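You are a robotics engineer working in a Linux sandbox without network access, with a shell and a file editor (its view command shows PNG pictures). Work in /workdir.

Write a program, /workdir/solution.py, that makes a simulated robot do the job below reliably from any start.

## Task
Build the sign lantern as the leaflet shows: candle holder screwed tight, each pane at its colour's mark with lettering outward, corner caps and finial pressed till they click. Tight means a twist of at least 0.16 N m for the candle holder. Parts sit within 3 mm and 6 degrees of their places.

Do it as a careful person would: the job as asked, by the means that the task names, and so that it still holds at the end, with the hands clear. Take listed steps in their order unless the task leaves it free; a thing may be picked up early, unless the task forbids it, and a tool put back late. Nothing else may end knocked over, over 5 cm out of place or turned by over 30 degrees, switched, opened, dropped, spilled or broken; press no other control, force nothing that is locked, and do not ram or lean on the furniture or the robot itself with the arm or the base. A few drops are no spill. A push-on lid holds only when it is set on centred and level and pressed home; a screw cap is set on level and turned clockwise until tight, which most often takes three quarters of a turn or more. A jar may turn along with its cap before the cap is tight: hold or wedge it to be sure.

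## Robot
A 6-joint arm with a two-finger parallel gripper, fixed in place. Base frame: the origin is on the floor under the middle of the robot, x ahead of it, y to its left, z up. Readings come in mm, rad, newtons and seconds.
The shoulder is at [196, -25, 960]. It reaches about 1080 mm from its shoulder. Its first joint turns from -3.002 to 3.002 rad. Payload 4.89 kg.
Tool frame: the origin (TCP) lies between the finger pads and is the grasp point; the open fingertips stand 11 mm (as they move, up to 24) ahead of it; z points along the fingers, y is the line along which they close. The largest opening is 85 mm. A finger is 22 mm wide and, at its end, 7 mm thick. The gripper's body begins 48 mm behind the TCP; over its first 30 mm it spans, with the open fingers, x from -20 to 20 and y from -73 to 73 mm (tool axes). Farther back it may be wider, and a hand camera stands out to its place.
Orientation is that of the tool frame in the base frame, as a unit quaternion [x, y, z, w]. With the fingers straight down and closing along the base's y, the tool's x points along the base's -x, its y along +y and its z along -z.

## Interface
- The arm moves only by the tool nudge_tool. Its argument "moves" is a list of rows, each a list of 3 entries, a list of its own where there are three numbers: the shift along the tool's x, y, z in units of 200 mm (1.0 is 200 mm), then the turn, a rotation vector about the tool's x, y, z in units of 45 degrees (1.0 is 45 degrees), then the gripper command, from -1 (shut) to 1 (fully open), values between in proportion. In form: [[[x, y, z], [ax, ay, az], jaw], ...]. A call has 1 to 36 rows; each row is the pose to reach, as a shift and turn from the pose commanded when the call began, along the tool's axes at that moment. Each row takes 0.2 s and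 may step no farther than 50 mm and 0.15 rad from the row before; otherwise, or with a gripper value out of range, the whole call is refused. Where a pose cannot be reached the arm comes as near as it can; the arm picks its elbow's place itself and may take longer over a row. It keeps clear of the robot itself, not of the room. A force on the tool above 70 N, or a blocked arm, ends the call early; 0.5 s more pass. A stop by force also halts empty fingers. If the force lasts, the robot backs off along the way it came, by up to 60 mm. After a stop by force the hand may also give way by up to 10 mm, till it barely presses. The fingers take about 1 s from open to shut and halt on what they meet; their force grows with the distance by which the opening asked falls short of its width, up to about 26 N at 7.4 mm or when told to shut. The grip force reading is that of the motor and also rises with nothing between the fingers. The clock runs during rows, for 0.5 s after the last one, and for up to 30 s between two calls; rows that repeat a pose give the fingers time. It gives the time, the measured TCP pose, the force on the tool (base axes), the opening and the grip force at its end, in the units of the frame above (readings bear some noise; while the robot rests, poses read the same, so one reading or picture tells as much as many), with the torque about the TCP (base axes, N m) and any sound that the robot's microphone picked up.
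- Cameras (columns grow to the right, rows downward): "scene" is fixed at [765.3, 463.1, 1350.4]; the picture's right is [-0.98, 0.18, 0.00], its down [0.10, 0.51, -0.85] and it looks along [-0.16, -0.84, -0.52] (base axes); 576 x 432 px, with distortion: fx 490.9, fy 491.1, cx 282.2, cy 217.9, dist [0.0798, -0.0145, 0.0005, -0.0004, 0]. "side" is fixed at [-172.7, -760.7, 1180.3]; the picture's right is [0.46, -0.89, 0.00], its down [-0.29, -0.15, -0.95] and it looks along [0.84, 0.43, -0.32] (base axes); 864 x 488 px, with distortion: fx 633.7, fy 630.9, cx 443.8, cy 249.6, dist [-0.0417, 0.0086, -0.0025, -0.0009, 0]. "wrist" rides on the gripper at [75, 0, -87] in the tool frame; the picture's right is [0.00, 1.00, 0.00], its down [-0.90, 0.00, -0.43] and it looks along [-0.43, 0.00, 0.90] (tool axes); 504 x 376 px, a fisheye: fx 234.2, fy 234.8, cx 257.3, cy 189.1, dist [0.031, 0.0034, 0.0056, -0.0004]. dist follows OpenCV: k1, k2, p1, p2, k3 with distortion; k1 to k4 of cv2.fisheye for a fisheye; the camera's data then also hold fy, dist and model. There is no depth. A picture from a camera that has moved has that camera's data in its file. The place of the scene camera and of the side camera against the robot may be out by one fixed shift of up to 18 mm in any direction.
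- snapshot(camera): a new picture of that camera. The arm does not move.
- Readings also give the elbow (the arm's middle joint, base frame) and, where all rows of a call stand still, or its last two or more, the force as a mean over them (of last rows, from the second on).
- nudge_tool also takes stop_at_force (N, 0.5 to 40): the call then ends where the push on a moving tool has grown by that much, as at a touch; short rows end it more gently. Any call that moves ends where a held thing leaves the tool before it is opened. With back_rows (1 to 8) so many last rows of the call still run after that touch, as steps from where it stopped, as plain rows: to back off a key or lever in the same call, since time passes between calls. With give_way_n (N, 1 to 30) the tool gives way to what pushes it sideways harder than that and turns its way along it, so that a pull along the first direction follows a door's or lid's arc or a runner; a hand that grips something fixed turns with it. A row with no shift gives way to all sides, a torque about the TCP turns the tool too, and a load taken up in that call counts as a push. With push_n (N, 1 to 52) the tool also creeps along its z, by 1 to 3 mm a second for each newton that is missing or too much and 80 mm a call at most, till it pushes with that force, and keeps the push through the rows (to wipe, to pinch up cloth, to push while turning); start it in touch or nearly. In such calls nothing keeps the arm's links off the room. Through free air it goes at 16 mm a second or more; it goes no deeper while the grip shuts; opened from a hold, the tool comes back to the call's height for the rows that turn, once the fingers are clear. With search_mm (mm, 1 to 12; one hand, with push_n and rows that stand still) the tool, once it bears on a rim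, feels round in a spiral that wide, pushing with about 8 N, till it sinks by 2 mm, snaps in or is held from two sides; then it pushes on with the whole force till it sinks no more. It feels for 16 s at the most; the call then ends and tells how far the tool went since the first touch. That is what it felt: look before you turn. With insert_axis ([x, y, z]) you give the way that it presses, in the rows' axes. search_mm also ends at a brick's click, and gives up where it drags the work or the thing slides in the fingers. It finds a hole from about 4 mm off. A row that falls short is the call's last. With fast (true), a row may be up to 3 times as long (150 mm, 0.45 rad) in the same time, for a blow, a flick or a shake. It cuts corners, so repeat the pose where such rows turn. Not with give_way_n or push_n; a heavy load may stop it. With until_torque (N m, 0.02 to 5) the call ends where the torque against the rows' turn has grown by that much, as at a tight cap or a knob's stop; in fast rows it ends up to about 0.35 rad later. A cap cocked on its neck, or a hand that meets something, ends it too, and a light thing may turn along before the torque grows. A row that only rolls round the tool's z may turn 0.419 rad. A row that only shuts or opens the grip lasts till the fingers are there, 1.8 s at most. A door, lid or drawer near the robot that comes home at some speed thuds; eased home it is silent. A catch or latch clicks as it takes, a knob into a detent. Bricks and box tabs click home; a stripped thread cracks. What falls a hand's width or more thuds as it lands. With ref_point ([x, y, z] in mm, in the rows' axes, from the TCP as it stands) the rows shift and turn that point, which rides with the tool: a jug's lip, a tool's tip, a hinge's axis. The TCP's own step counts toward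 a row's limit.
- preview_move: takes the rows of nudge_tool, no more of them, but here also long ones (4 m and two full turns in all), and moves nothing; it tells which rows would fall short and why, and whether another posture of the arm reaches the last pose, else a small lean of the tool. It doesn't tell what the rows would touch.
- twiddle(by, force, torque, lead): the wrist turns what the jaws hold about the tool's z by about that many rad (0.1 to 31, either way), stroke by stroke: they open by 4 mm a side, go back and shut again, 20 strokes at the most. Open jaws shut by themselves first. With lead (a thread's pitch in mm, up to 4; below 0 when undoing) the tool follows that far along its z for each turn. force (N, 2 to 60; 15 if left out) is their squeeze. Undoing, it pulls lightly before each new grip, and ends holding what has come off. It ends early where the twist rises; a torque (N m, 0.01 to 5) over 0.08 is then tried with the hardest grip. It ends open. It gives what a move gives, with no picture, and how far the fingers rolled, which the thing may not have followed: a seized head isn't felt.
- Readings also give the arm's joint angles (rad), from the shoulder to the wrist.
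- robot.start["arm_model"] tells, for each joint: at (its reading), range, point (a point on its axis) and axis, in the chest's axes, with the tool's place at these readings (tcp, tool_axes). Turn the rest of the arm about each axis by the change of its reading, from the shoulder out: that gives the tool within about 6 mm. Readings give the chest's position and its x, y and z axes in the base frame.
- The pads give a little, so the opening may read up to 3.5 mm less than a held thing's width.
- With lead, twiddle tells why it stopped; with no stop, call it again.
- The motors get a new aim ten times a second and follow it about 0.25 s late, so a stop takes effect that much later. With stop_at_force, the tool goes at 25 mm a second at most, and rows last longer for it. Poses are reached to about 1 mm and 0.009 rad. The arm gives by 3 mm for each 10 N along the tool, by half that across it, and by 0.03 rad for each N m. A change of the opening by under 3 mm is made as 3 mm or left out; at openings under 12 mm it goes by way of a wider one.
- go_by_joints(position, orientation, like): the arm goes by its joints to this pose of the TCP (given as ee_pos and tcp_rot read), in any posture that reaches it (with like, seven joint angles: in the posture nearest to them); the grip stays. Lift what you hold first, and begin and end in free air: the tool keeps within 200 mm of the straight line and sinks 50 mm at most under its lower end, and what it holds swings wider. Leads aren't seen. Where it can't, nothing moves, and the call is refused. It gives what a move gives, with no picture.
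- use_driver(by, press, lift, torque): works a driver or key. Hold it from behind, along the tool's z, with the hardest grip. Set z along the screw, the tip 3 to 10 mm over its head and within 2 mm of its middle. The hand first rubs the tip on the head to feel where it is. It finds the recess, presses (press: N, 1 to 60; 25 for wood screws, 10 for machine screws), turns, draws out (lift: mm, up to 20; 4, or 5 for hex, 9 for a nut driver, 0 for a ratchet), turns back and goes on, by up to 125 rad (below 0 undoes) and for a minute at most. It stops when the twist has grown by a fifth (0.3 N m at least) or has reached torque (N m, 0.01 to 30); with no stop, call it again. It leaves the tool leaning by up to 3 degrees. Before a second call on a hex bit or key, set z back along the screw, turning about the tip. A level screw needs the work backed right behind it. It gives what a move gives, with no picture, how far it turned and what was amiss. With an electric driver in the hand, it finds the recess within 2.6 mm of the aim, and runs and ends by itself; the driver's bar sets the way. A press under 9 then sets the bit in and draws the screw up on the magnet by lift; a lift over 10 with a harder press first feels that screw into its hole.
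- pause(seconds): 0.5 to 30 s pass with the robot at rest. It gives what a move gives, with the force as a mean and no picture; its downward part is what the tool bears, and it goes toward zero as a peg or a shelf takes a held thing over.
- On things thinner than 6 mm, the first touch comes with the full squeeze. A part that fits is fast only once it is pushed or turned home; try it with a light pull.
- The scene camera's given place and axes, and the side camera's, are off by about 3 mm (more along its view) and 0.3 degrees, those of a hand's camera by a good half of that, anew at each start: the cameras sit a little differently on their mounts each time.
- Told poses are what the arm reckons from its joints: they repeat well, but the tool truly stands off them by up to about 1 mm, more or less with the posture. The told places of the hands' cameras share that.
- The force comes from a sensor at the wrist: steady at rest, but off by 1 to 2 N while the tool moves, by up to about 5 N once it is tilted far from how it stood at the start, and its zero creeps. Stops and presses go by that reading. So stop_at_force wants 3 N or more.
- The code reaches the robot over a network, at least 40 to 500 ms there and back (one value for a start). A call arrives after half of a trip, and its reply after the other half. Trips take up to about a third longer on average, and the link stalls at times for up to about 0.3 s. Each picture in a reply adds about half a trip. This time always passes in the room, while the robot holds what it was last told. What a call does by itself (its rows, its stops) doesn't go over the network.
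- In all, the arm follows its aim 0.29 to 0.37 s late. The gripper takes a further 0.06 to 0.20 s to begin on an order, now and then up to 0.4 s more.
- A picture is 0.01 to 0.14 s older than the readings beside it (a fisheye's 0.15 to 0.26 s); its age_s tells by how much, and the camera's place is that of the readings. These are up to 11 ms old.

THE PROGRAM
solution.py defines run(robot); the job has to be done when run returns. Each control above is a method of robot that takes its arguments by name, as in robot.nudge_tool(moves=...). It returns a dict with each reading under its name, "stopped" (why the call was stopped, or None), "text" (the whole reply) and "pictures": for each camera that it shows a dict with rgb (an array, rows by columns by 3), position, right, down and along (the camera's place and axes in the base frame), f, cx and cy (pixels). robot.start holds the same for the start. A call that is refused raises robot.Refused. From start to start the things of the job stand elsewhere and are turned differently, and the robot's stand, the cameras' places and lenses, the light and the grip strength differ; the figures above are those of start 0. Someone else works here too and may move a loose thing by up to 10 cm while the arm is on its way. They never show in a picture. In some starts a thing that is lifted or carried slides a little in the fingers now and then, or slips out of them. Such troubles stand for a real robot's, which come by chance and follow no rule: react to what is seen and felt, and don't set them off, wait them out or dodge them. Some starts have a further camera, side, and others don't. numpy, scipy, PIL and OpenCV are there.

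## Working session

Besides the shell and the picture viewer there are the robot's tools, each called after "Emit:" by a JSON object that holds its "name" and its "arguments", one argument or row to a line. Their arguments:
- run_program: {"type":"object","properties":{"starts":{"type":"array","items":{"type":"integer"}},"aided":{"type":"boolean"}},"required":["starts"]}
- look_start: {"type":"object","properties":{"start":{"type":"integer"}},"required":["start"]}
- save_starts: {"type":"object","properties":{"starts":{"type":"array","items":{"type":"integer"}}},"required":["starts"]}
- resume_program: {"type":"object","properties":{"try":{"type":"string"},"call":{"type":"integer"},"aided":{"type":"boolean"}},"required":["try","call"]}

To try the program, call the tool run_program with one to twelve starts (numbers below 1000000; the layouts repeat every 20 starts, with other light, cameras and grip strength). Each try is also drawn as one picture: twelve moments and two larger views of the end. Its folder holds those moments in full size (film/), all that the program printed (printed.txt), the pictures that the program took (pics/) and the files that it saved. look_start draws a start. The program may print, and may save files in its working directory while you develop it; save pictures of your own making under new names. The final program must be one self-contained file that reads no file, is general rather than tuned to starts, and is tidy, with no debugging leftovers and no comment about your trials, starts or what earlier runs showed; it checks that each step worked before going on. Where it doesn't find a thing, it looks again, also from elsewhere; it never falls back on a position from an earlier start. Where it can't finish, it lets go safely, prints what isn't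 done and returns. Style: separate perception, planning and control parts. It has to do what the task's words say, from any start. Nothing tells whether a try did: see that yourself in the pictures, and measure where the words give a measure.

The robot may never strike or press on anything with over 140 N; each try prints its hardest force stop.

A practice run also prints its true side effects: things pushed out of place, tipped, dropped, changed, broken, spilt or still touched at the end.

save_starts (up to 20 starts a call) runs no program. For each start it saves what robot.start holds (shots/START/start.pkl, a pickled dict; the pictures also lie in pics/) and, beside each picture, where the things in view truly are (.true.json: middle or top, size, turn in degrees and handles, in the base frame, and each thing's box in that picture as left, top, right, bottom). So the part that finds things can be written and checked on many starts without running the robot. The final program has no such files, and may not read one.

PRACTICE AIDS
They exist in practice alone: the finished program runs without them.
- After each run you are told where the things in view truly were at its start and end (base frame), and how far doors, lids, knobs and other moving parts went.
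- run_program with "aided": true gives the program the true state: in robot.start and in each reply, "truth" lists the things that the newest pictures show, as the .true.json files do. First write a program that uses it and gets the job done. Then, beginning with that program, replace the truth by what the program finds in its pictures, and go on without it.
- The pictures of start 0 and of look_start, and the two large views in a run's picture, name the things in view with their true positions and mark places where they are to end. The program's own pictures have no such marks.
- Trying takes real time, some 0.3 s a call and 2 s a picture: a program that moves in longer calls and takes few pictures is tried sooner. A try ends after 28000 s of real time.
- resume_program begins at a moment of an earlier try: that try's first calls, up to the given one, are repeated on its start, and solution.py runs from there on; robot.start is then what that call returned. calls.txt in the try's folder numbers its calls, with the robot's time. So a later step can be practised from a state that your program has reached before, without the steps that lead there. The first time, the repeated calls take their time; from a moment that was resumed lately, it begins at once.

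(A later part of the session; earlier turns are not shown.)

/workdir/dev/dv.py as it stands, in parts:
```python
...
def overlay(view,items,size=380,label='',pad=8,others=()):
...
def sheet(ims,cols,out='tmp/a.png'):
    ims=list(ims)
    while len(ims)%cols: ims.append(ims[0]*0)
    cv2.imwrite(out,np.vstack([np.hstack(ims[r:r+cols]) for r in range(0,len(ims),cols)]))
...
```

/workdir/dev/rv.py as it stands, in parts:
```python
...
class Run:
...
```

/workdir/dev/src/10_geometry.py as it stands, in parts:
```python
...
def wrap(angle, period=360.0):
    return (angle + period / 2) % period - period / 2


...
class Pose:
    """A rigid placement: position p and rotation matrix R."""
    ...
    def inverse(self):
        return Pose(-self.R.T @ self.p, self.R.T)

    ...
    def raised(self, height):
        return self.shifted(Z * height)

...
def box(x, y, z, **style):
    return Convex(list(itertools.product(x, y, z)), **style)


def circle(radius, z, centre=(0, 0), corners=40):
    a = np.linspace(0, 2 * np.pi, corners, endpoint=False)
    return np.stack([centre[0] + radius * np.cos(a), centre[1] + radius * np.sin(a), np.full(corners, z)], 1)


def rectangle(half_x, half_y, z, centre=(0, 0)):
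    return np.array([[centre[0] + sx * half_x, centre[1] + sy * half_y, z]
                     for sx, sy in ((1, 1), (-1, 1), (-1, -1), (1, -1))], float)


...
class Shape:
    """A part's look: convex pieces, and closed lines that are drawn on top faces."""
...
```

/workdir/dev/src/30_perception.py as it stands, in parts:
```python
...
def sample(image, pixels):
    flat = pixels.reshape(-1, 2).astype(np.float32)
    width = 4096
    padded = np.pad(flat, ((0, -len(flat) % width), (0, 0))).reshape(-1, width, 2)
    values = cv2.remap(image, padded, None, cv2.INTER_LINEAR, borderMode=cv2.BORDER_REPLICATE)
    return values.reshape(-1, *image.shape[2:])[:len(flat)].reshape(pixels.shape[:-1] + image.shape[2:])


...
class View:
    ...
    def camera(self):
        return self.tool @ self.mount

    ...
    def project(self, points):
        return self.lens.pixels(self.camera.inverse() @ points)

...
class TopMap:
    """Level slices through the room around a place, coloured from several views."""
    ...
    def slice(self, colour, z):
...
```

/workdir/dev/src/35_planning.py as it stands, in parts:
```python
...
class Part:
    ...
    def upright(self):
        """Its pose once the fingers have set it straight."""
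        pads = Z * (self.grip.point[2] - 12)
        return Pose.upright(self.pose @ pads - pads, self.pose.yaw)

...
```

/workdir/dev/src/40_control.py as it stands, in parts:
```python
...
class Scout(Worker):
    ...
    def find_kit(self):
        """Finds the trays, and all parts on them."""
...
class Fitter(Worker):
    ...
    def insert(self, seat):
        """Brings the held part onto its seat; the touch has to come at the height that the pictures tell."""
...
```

```bash
cd /workdir && cat dev/dv.py | head -40; python - <<'E'
import sys; sys.path.insert(0,'dev')
from rv import *
r=Run('017_start44')
st=r.states[0]
print(st['trays'], st['base'][0])
for n,p,s,m in st['parts']: print(n,p[0].round(1),round(Pose(*p).yaw,1))
for k in range(0,16): print(k,r.meta[k]['who'],r.meta[k]['tool'][0].round(0))
E
python dev/rv.py 017_start44 3 640 f6 f8 f11 f110 f114 f118
```

```text
"""dev helpers: load the sources, make Views from pickles, draw overlays"""
import glob,pickle,os
import numpy as np
np.set_printoptions(suppress=True,precision=2,linewidth=180)
for f in sorted(glob.glob('/workdir/dev/src/*.py')): exec(compile(open(f).read(),f,'exec'))
def oldview(f,mount=CAMERA_IN_TOOL,D=np.array([1.0,.28,.1])):
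    d=pickle.load(open(f,'rb')); pic=d['pictures']['wrist']
    return View(pic,(told_camera_pose(pic)@CAMERA_IN_TOOL.inverse()).shifted(-D),mount,d['grip_width'])
def overlay(view,items,size=380,label='',pad=8,others=()):
    trs=[EdgeTrace(view,s,p,others) for s,p in items]
    px=np.vstack([t.pixels for t in trs])
    if not len(px): px=np.array([[150,100],[350,300.]])
    lo,hi=px.min(0)-pad,px.max(0)+pad; c=(lo+hi)/2; s=size/max(hi-lo)
    M=np.array([[s,0,size/2-c[0]*s],[0,s,size/2-c[1]*s]])
    im=cv2.warpAffine(view.image[...,::-1],M,(size,size),flags=cv2.INTER_CUBIC)
    im=(255*(np.clip(im,0,255)/255)**.75).astype(np.uint8)
    for p in px: cv2.circle(im,tuple(int(round(v*4)) for v in (M@[*p,1])),4,(255,0,255),-1,cv2.LINE_AA,2)
    cv2.putText(im,label,(3,14),0,.45,(0,0,0),3); cv2.putText(im,label,(3,14),0,.45,(255,255,255),1); return im
def sheet(ims,cols,out='tmp/a.png'):
    ims=list(ims)
    while len(ims)%cols: ims.append(ims[0]*0)
    cv2.imwrite(out,np.vstack([np.hstack(ims[r:r+cols]) for r in range(0,len(ims),cols)]))
def ps(p): return f'{p.p} yaw {p.yaw:.2f} tilt {p.tilt:.2f}'
[array([ 275.63, -564.04,  733.3 ]), array([ 630.61, -187.28,  733.3 ])] [ 459.36 -368.53  757.3 ]
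top frame [ 626.7 -119.6  741.3] 43.8
roof [ 204.1 -510.5  733.3] 37.9
yellow pane [ 293.  -661.3  733.3] 47.2
blue pane [ 230.7 -605.1  733.3] 47.7
orange pane [ 326.2 -693.8  733.3] 47.8
green pane [ 261.7 -633.6  733.3] 47.7
candle holder [ 349.  -519.9  733.3] 0.0
finial [ 251.3 -429.5  733.3] 0.0
candle [ 299.6 -474.8  733.3] 0.0
corner cap [ 601.6 -281.5  733.3] 0.0
corner cap [ 493.2 -168.8  733.3] 0.0
corner cap [ 529.4 -206.3  733.3] 0.0
corner cap [ 564.6 -243.   733.3] 0.0
post [ 728.9 -246.5  749.3] -136.2
post [ 639.  -331.8  749.3] -136.2
post [ 684.  -288.9  749.3] -136.2
post [ 773.6 -202.6  749.3] -136.2
chimney [ 408.5 -573.9  733.3] 0.0
0 do.survey.find_lantern [ 459. -448. 1090.]
1 do.survey.find_lantern [ 434. -410.  860.]
2 do.survey.find_lantern [ 525. -429.  860.]
3 do.survey.find_lantern [ 457. -365.  880.]
4 do.survey.find_lantern [ 499. -339.  860.]
5 do.survey.find_lantern [ 498. -403.  841.]
6 survey.find_kit.look_at [ 471. -379. 1097.]
7 find_kit.scan.look_at [ 314. -508.  976.]
8 find_kit.scan.look_at [ 281. -578.  985.]
9 find_kit.scan.look_at [ 210. -547.  975.]
10 find_kit.scan.look_at [ 611. -122.  976.]
11 find_kit.scan.look_at [ 644. -192.  984.]
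12 find_kit.scan.look_at [ 576. -228.  975.]
13 take.try_to_take.look_over [ 349. -520.  841.]
14 fit_holder.take.try_to_take [ 350. -520.  761.]
15 fit_holder.take.try_to_take [ 350. -520.  761.]
```

View /workdir/tmp/a.png

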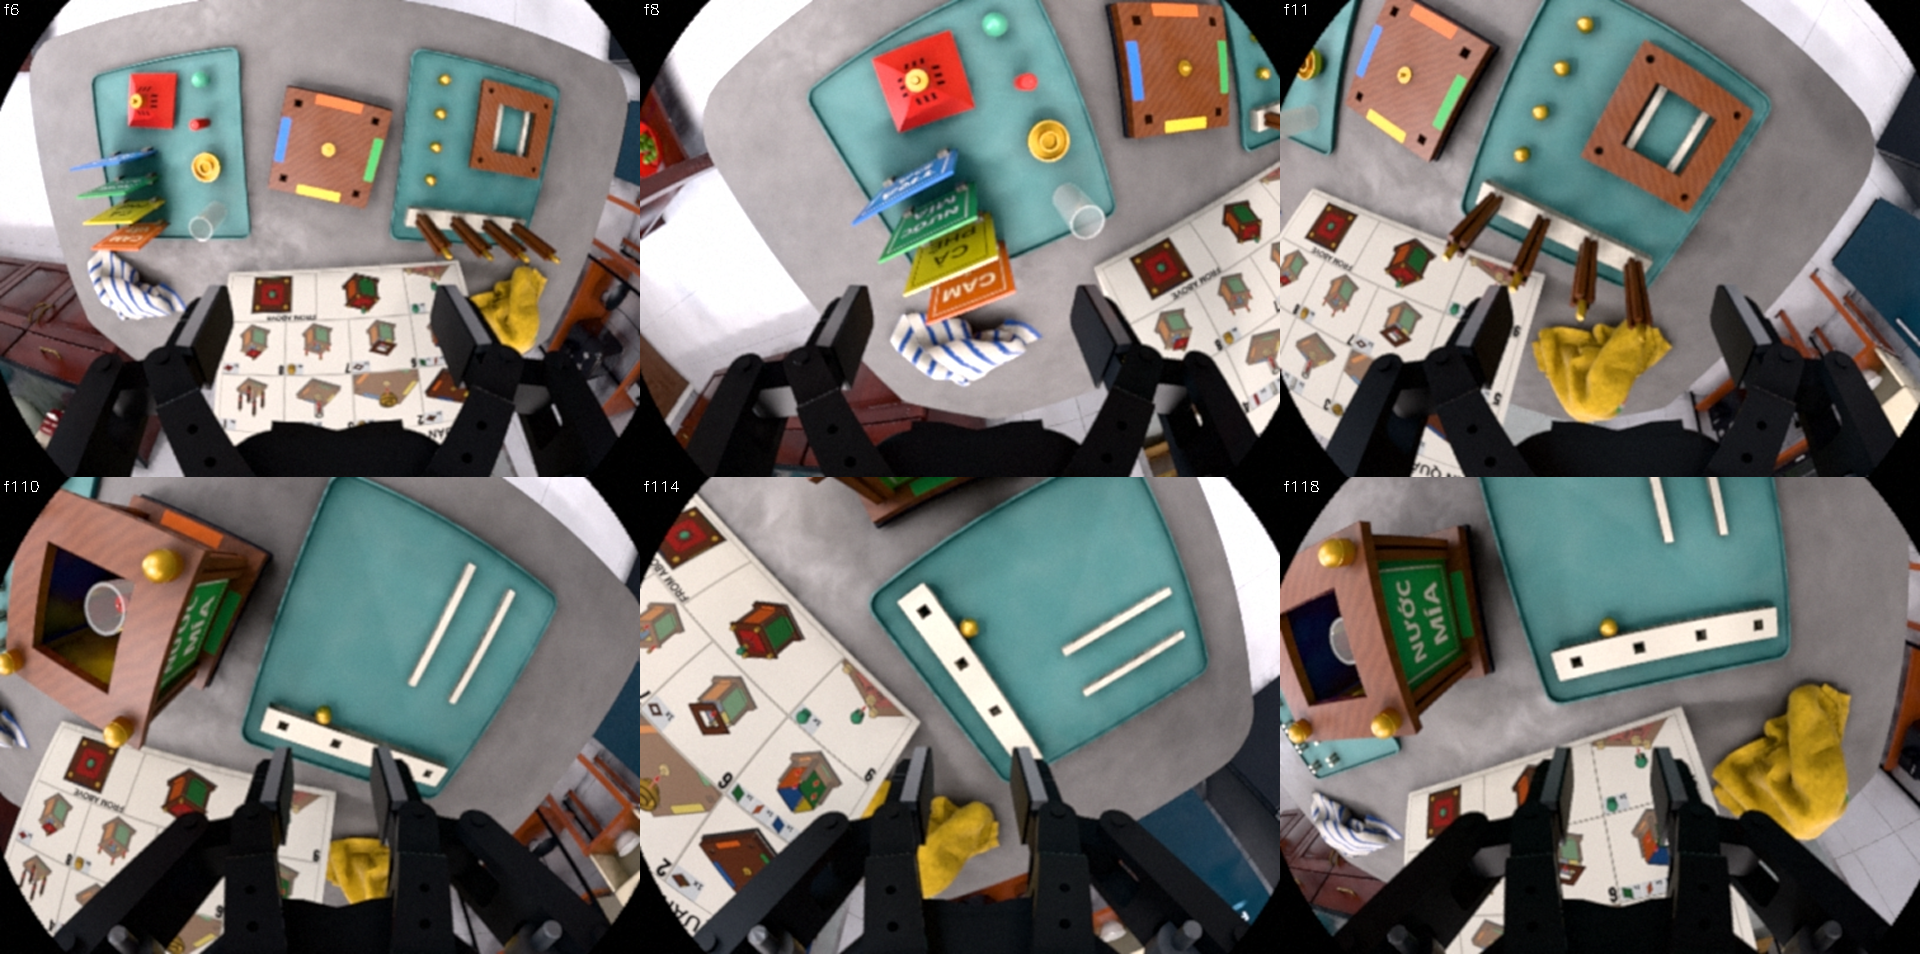

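```bash
cd /workdir && cat > dev/top.py <<'E'
import sys; sys.path.insert(0,'/workdir/dev')
from rv import *
def rect(v,pose,hx,hy,s=3,grid=10):
    x,y=np.meshgrid(np.arange(-hx,hx,1/s),np.arange(hy,-hy,-1/s))
    im=sample(v.image,v.project(pose@np.stack([x,y,0*x],-1)))[...,::-1].clip(0,255).astype(np.uint8).copy()
    for gx in range(-(hx//grid)*grid,hx,grid):
        for gy in range(-(hy//grid)*grid,hy,grid):
            cv2.circle(im,(int((gx+hx)*s),int((hy-gy)*s)),2 if gx%50==0 and gy%50==0 else 1,(255,0,255) if gx or gy else (0,0,255),-1)
    return im
E
python - <<'E'
import sys; sys.path.insert(0,'dev')
from top import *
r=Run('017_start44'); st=r.states[0]
P={n:Pose(*p) for n,p,s,m in st['parts']}
posts=[Pose(*p) for n,p,s,m in st['parts'] if n=='post']
c=Pose(np.mean([p.p for p in posts],0),posts[0].R)
RACK=lambda a,b,h: Shape([box((-a,a),(-b,b),(-16,0),creases=False,shown=False)],[rectangle(a,b,0)])
ims=[rect(r[k],c,140,50) for k in (118,114)]
f=P['top frame']
ims+=[rect(r[k],f,140,80)[90:-90] for k in (110,114)]
# tray rim
t=Pose.upright(st['trays'][1],c.yaw)
cv2.imwrite('tmp/b.png',np.hstack([rect(r[11],t.raised(8),160,160,2.6),rect(r[8],Pose.upright(st['trays'][0],47.5).raised(8),160,160,2.6)]))
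sheet(ims,2)
for k in range(len(r.meta)):
    if 'roof' in r.meta[k]['who'] or 'finial' in r.meta[k]['who']: print(k,r.meta[k]['who'])
E
```

```text
(no output)
```

View /workdir/tmp/a.png

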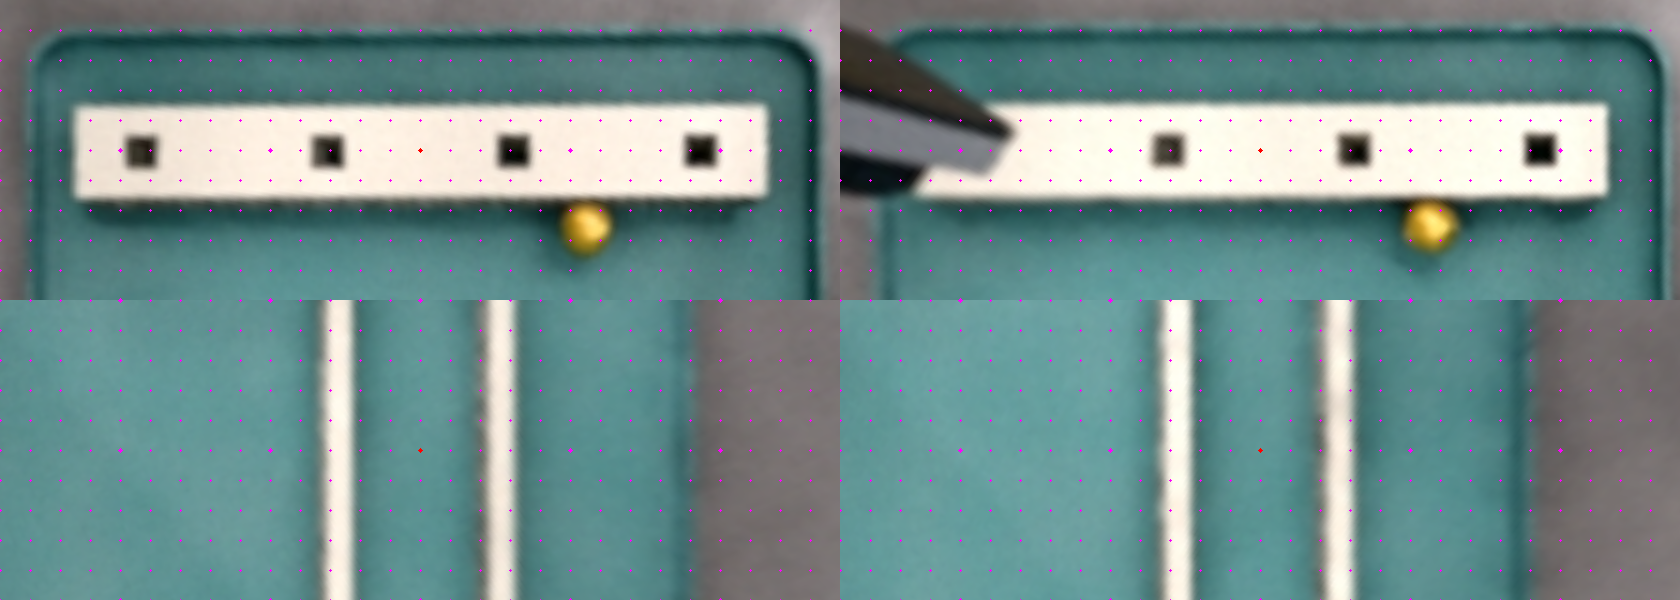

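View /workdir/tmp/b.png

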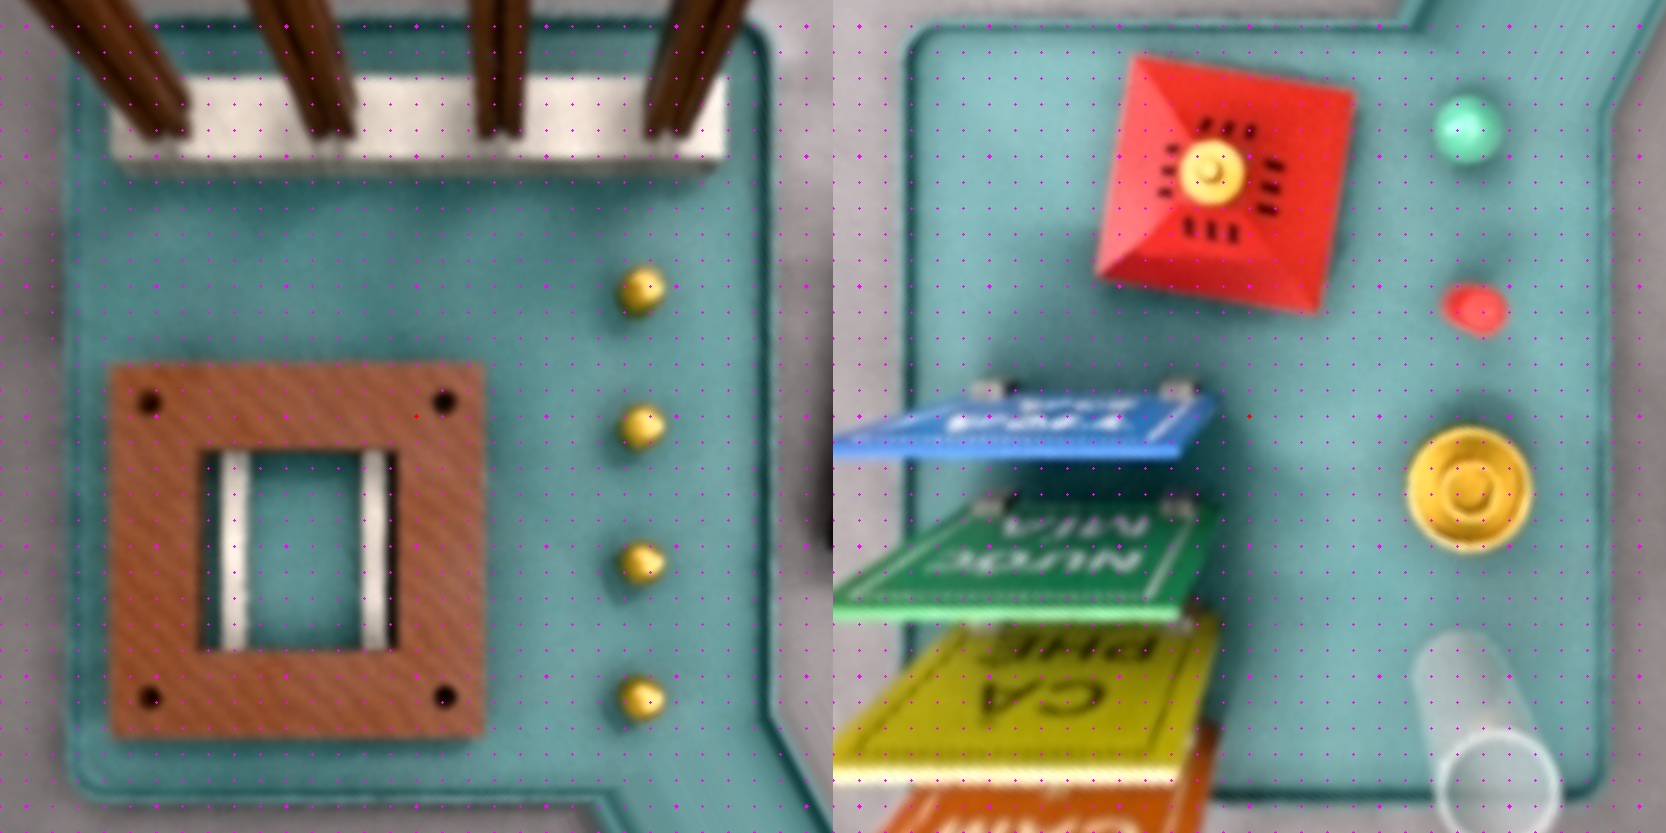

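```bash
cd /workdir && python - <<'E'
import sys; sys.path.insert(0,'dev')
from top import *
r=Run('017_start50'); st=r.states[0]
P={n:Pose(*p) for n,p,s,m in st['parts']}
ks=[k for k in range(len(r.meta)) if 'look_over' in r.meta[k]['who']][-2:]
print(ks,st['trays'])
pn=min([p for n,p in P.items() if 'pane' in n],key=lambda p:np.linalg.norm(p.p-P['roof'].p)); pn=Pose.upright(pn.p,pn.yaw)
ims=[]
for k in ks:
    v=r[k]; print(pn.inverse()@v.camera.p)
    sh=Shape([box((s*36-6,s*36+6),(t*5.5-3,t*5.5+3),(0,20)) for s in(-1,1) for t in (-1,1)])
    ims.append(overlay(v,[(sh,pn)],800,pad=30))
sheet(ims,2)
im=np.hstack([cv2.resize(r[k].image[...,::-1].astype(np.uint8),None,fx=1.8,fy=1.8,interpolation=cv2.INTER_CUBIC) for k in ks]); cv2.imwrite('tmp/b.png',im)
E
```

```text
[120, 126] [array([ 529.51, -512.11,  732.88]), array([ 891.86, -149.55,  732.88])]
[ -0.74 156.55 230.53]
[141.72 176.52 191.94]
```

View /workdir/tmp/a.png

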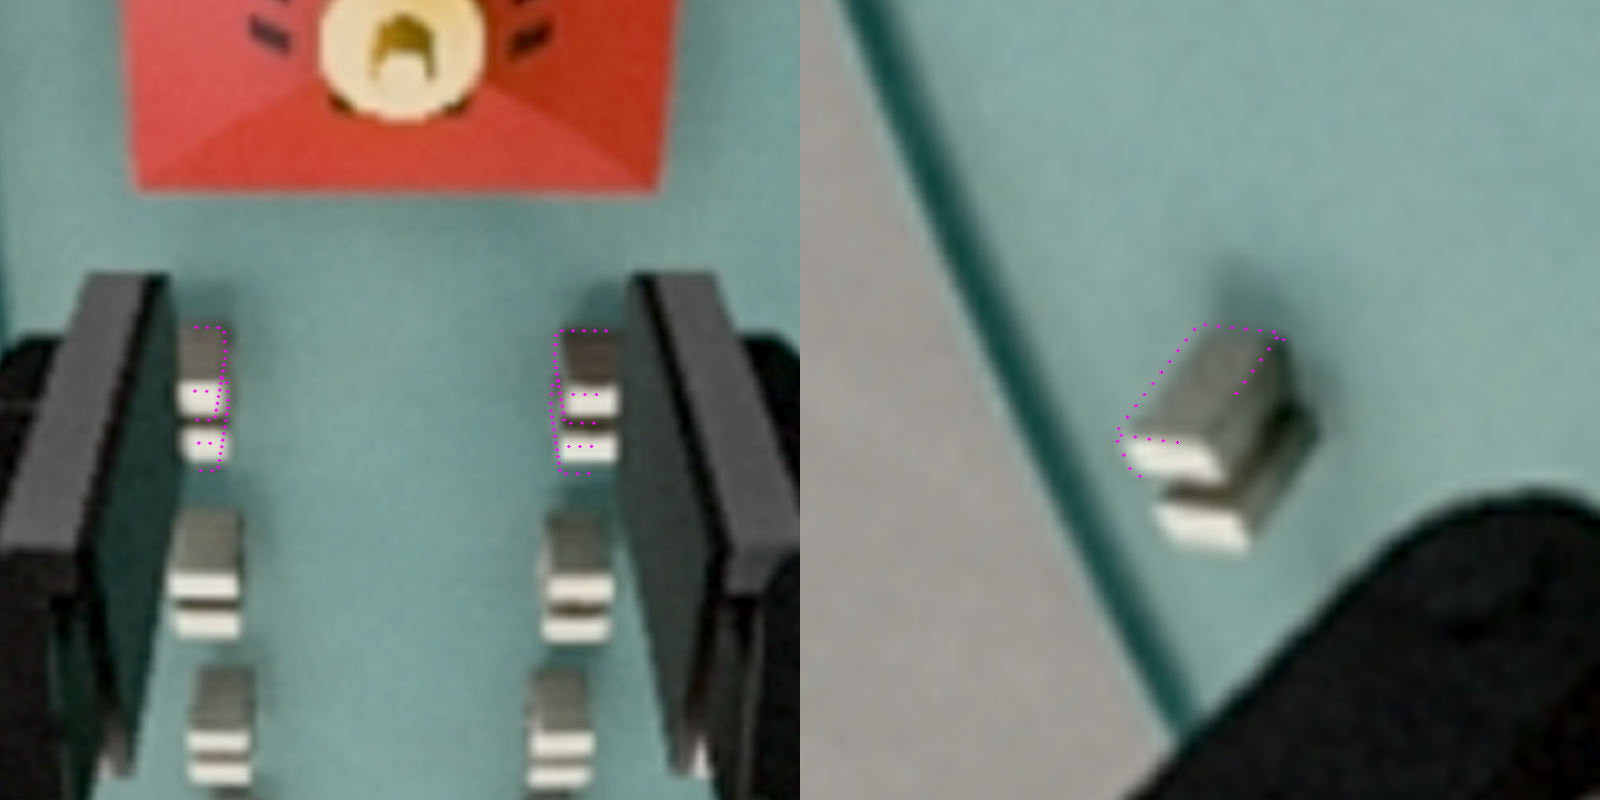

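```bash
cd /workdir && cat > dev/t7.py <<'E'
import sys; sys.path.insert(0,'dev')
from top import *
def trays(views,centre,z):
    top = TopMap(views, centre, 650, cell=5.0)
    mask = cv2.morphologyEx((top.slice("teal", z) > 0.5).astype(np.uint8), cv2.MORPH_CLOSE, np.ones((3, 3)))
    count, labels, stats, _ = cv2.connectedComponentsWithStats(mask)
    areas = [(stats[i, cv2.CC_STAT_AREA] * top.cell ** 2, i) for i in range(1, count)]
    return [cv2.minAreaRect(top.places[labels == i].astype(np.float32)) for area, i in sorted(areas, reverse=True)[:3] if area > 15000]
for d in sorted(glob.glob('runs/01[67]*')):
    r=Run('/workdir/'+d)
    if not r.states: continue
    st=r.states[0]; P={n:Pose(*p) for n,p,s,m in st['parts']}
    posts=[Pose(*p) for n,p,s,m in st['parts'] if n=='post']; rack=Pose(np.mean([p.p for p in posts],0),posts[0].R)
    k=next(k for k,m in enumerate(r.meta) if m['who']=='survey.find_kit.look_at'); v=r[k]
    out=d[-11:]
    panes=[p for n,p in P.items() if 'pane' in n]; pc=Pose.upright(np.mean([p.p for p in panes],0),panes[0].yaw)
    for c,s,a in trays([v],st['base'][0],st['base'][0][2]-24+6):
        if s[0]>s[1]: s=s[::-1]; a+=90
        ref=min((rack,pc),key=lambda p:np.linalg.norm(p.p[:2]-c))
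        out+=f" | {'R' if ref is rack else 'P'} {np.abs((ref.inverse()@np.array([*c,0]))[:2]).round(0)} {np.round(s)} {wrap(a-ref.yaw,180):.1f}"
    print(out)
r=Run('017_start44'); st=r.states[0]; P={n:Pose(*p) for n,p,s,m in st['parts']}
f=P['top frame']
sheet([rect(r[k],f.raised(h),110,100) for h in (0,) for k in (110,114,109)],3)
E
python dev/t7.py
```

```text
016_start27 | P [68. 60.] [276. 304.] 1.1 | R [  0. 108.] [279. 307.] 0.2
016_start28 | P [66. 59.] [276. 301.] -0.0 | R [  1. 108.] [279. 304.] 0.2
016_start29 | P [66. 59.] [276. 303.] -0.4 | R [  1. 109.] [276. 304.] -0.2
016_start31 | P [67. 59.] [274. 302.] 0.3 | R [  1. 110.] [276. 301.] 1.0
016_start33 | P [65. 62.] [272. 301.] -0.1 | R [  0. 106.] [276. 305.] 0.3
016_start34 | P [66. 59.] [269. 301.] -0.0 | R [  0. 110.] [277. 305.] 0.6
016_start35 | P [66. 58.] [274. 303.] 0.5 | R [  1. 112.] [279. 305.] 0.7
017_start36 | P [65. 57.] [272. 297.] -0.2 | R [  2. 108.] [276. 304.] 0.0
017_start37 | P [65. 58.] [275. 302.] -0.3 | R [  0. 110.] [278. 305.] 0.3
017_start38 | P [66. 58.] [274. 304.] -0.0 | R [  1. 109.] [279. 306.] 0.2
017_start39 | P [64. 60.] [272. 304.] 0.2 | R [  0. 107.] [279. 306.] 0.5
017_start40 | P [66. 61.] [272. 304.] -0.0 | R [  0. 108.] [279. 306.] 0.4
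017_start41 | P [64. 61.] [275. 304.] 0.3 | R [  1. 109.] [278. 305.] 0.1
017_start43 | P [64. 61.] [272. 304.] 0.1 | R [  1. 110.] [279. 304.] 0.4
017_start44 | P [63. 59.] [274. 302.] 0.3 | R [  1. 109.] [276. 301.] 1.2
017_start45 | P [67. 58.] [269. 301.] 0.1 | R [  0. 108.] [277. 306.] 0.3
017_start46 | P [65. 58.] [274. 303.] -0.5 | R [  1. 110.] [278. 306.] -0.1
017_start50 | P [64. 58.] [269. 301.] -0.3 | R [  2. 109.] [273. 302.] 0.3
017_start52 | P [66. 58.] [275. 302.] 0.1 | R [  2. 109.] [272. 304.] 0.2
```

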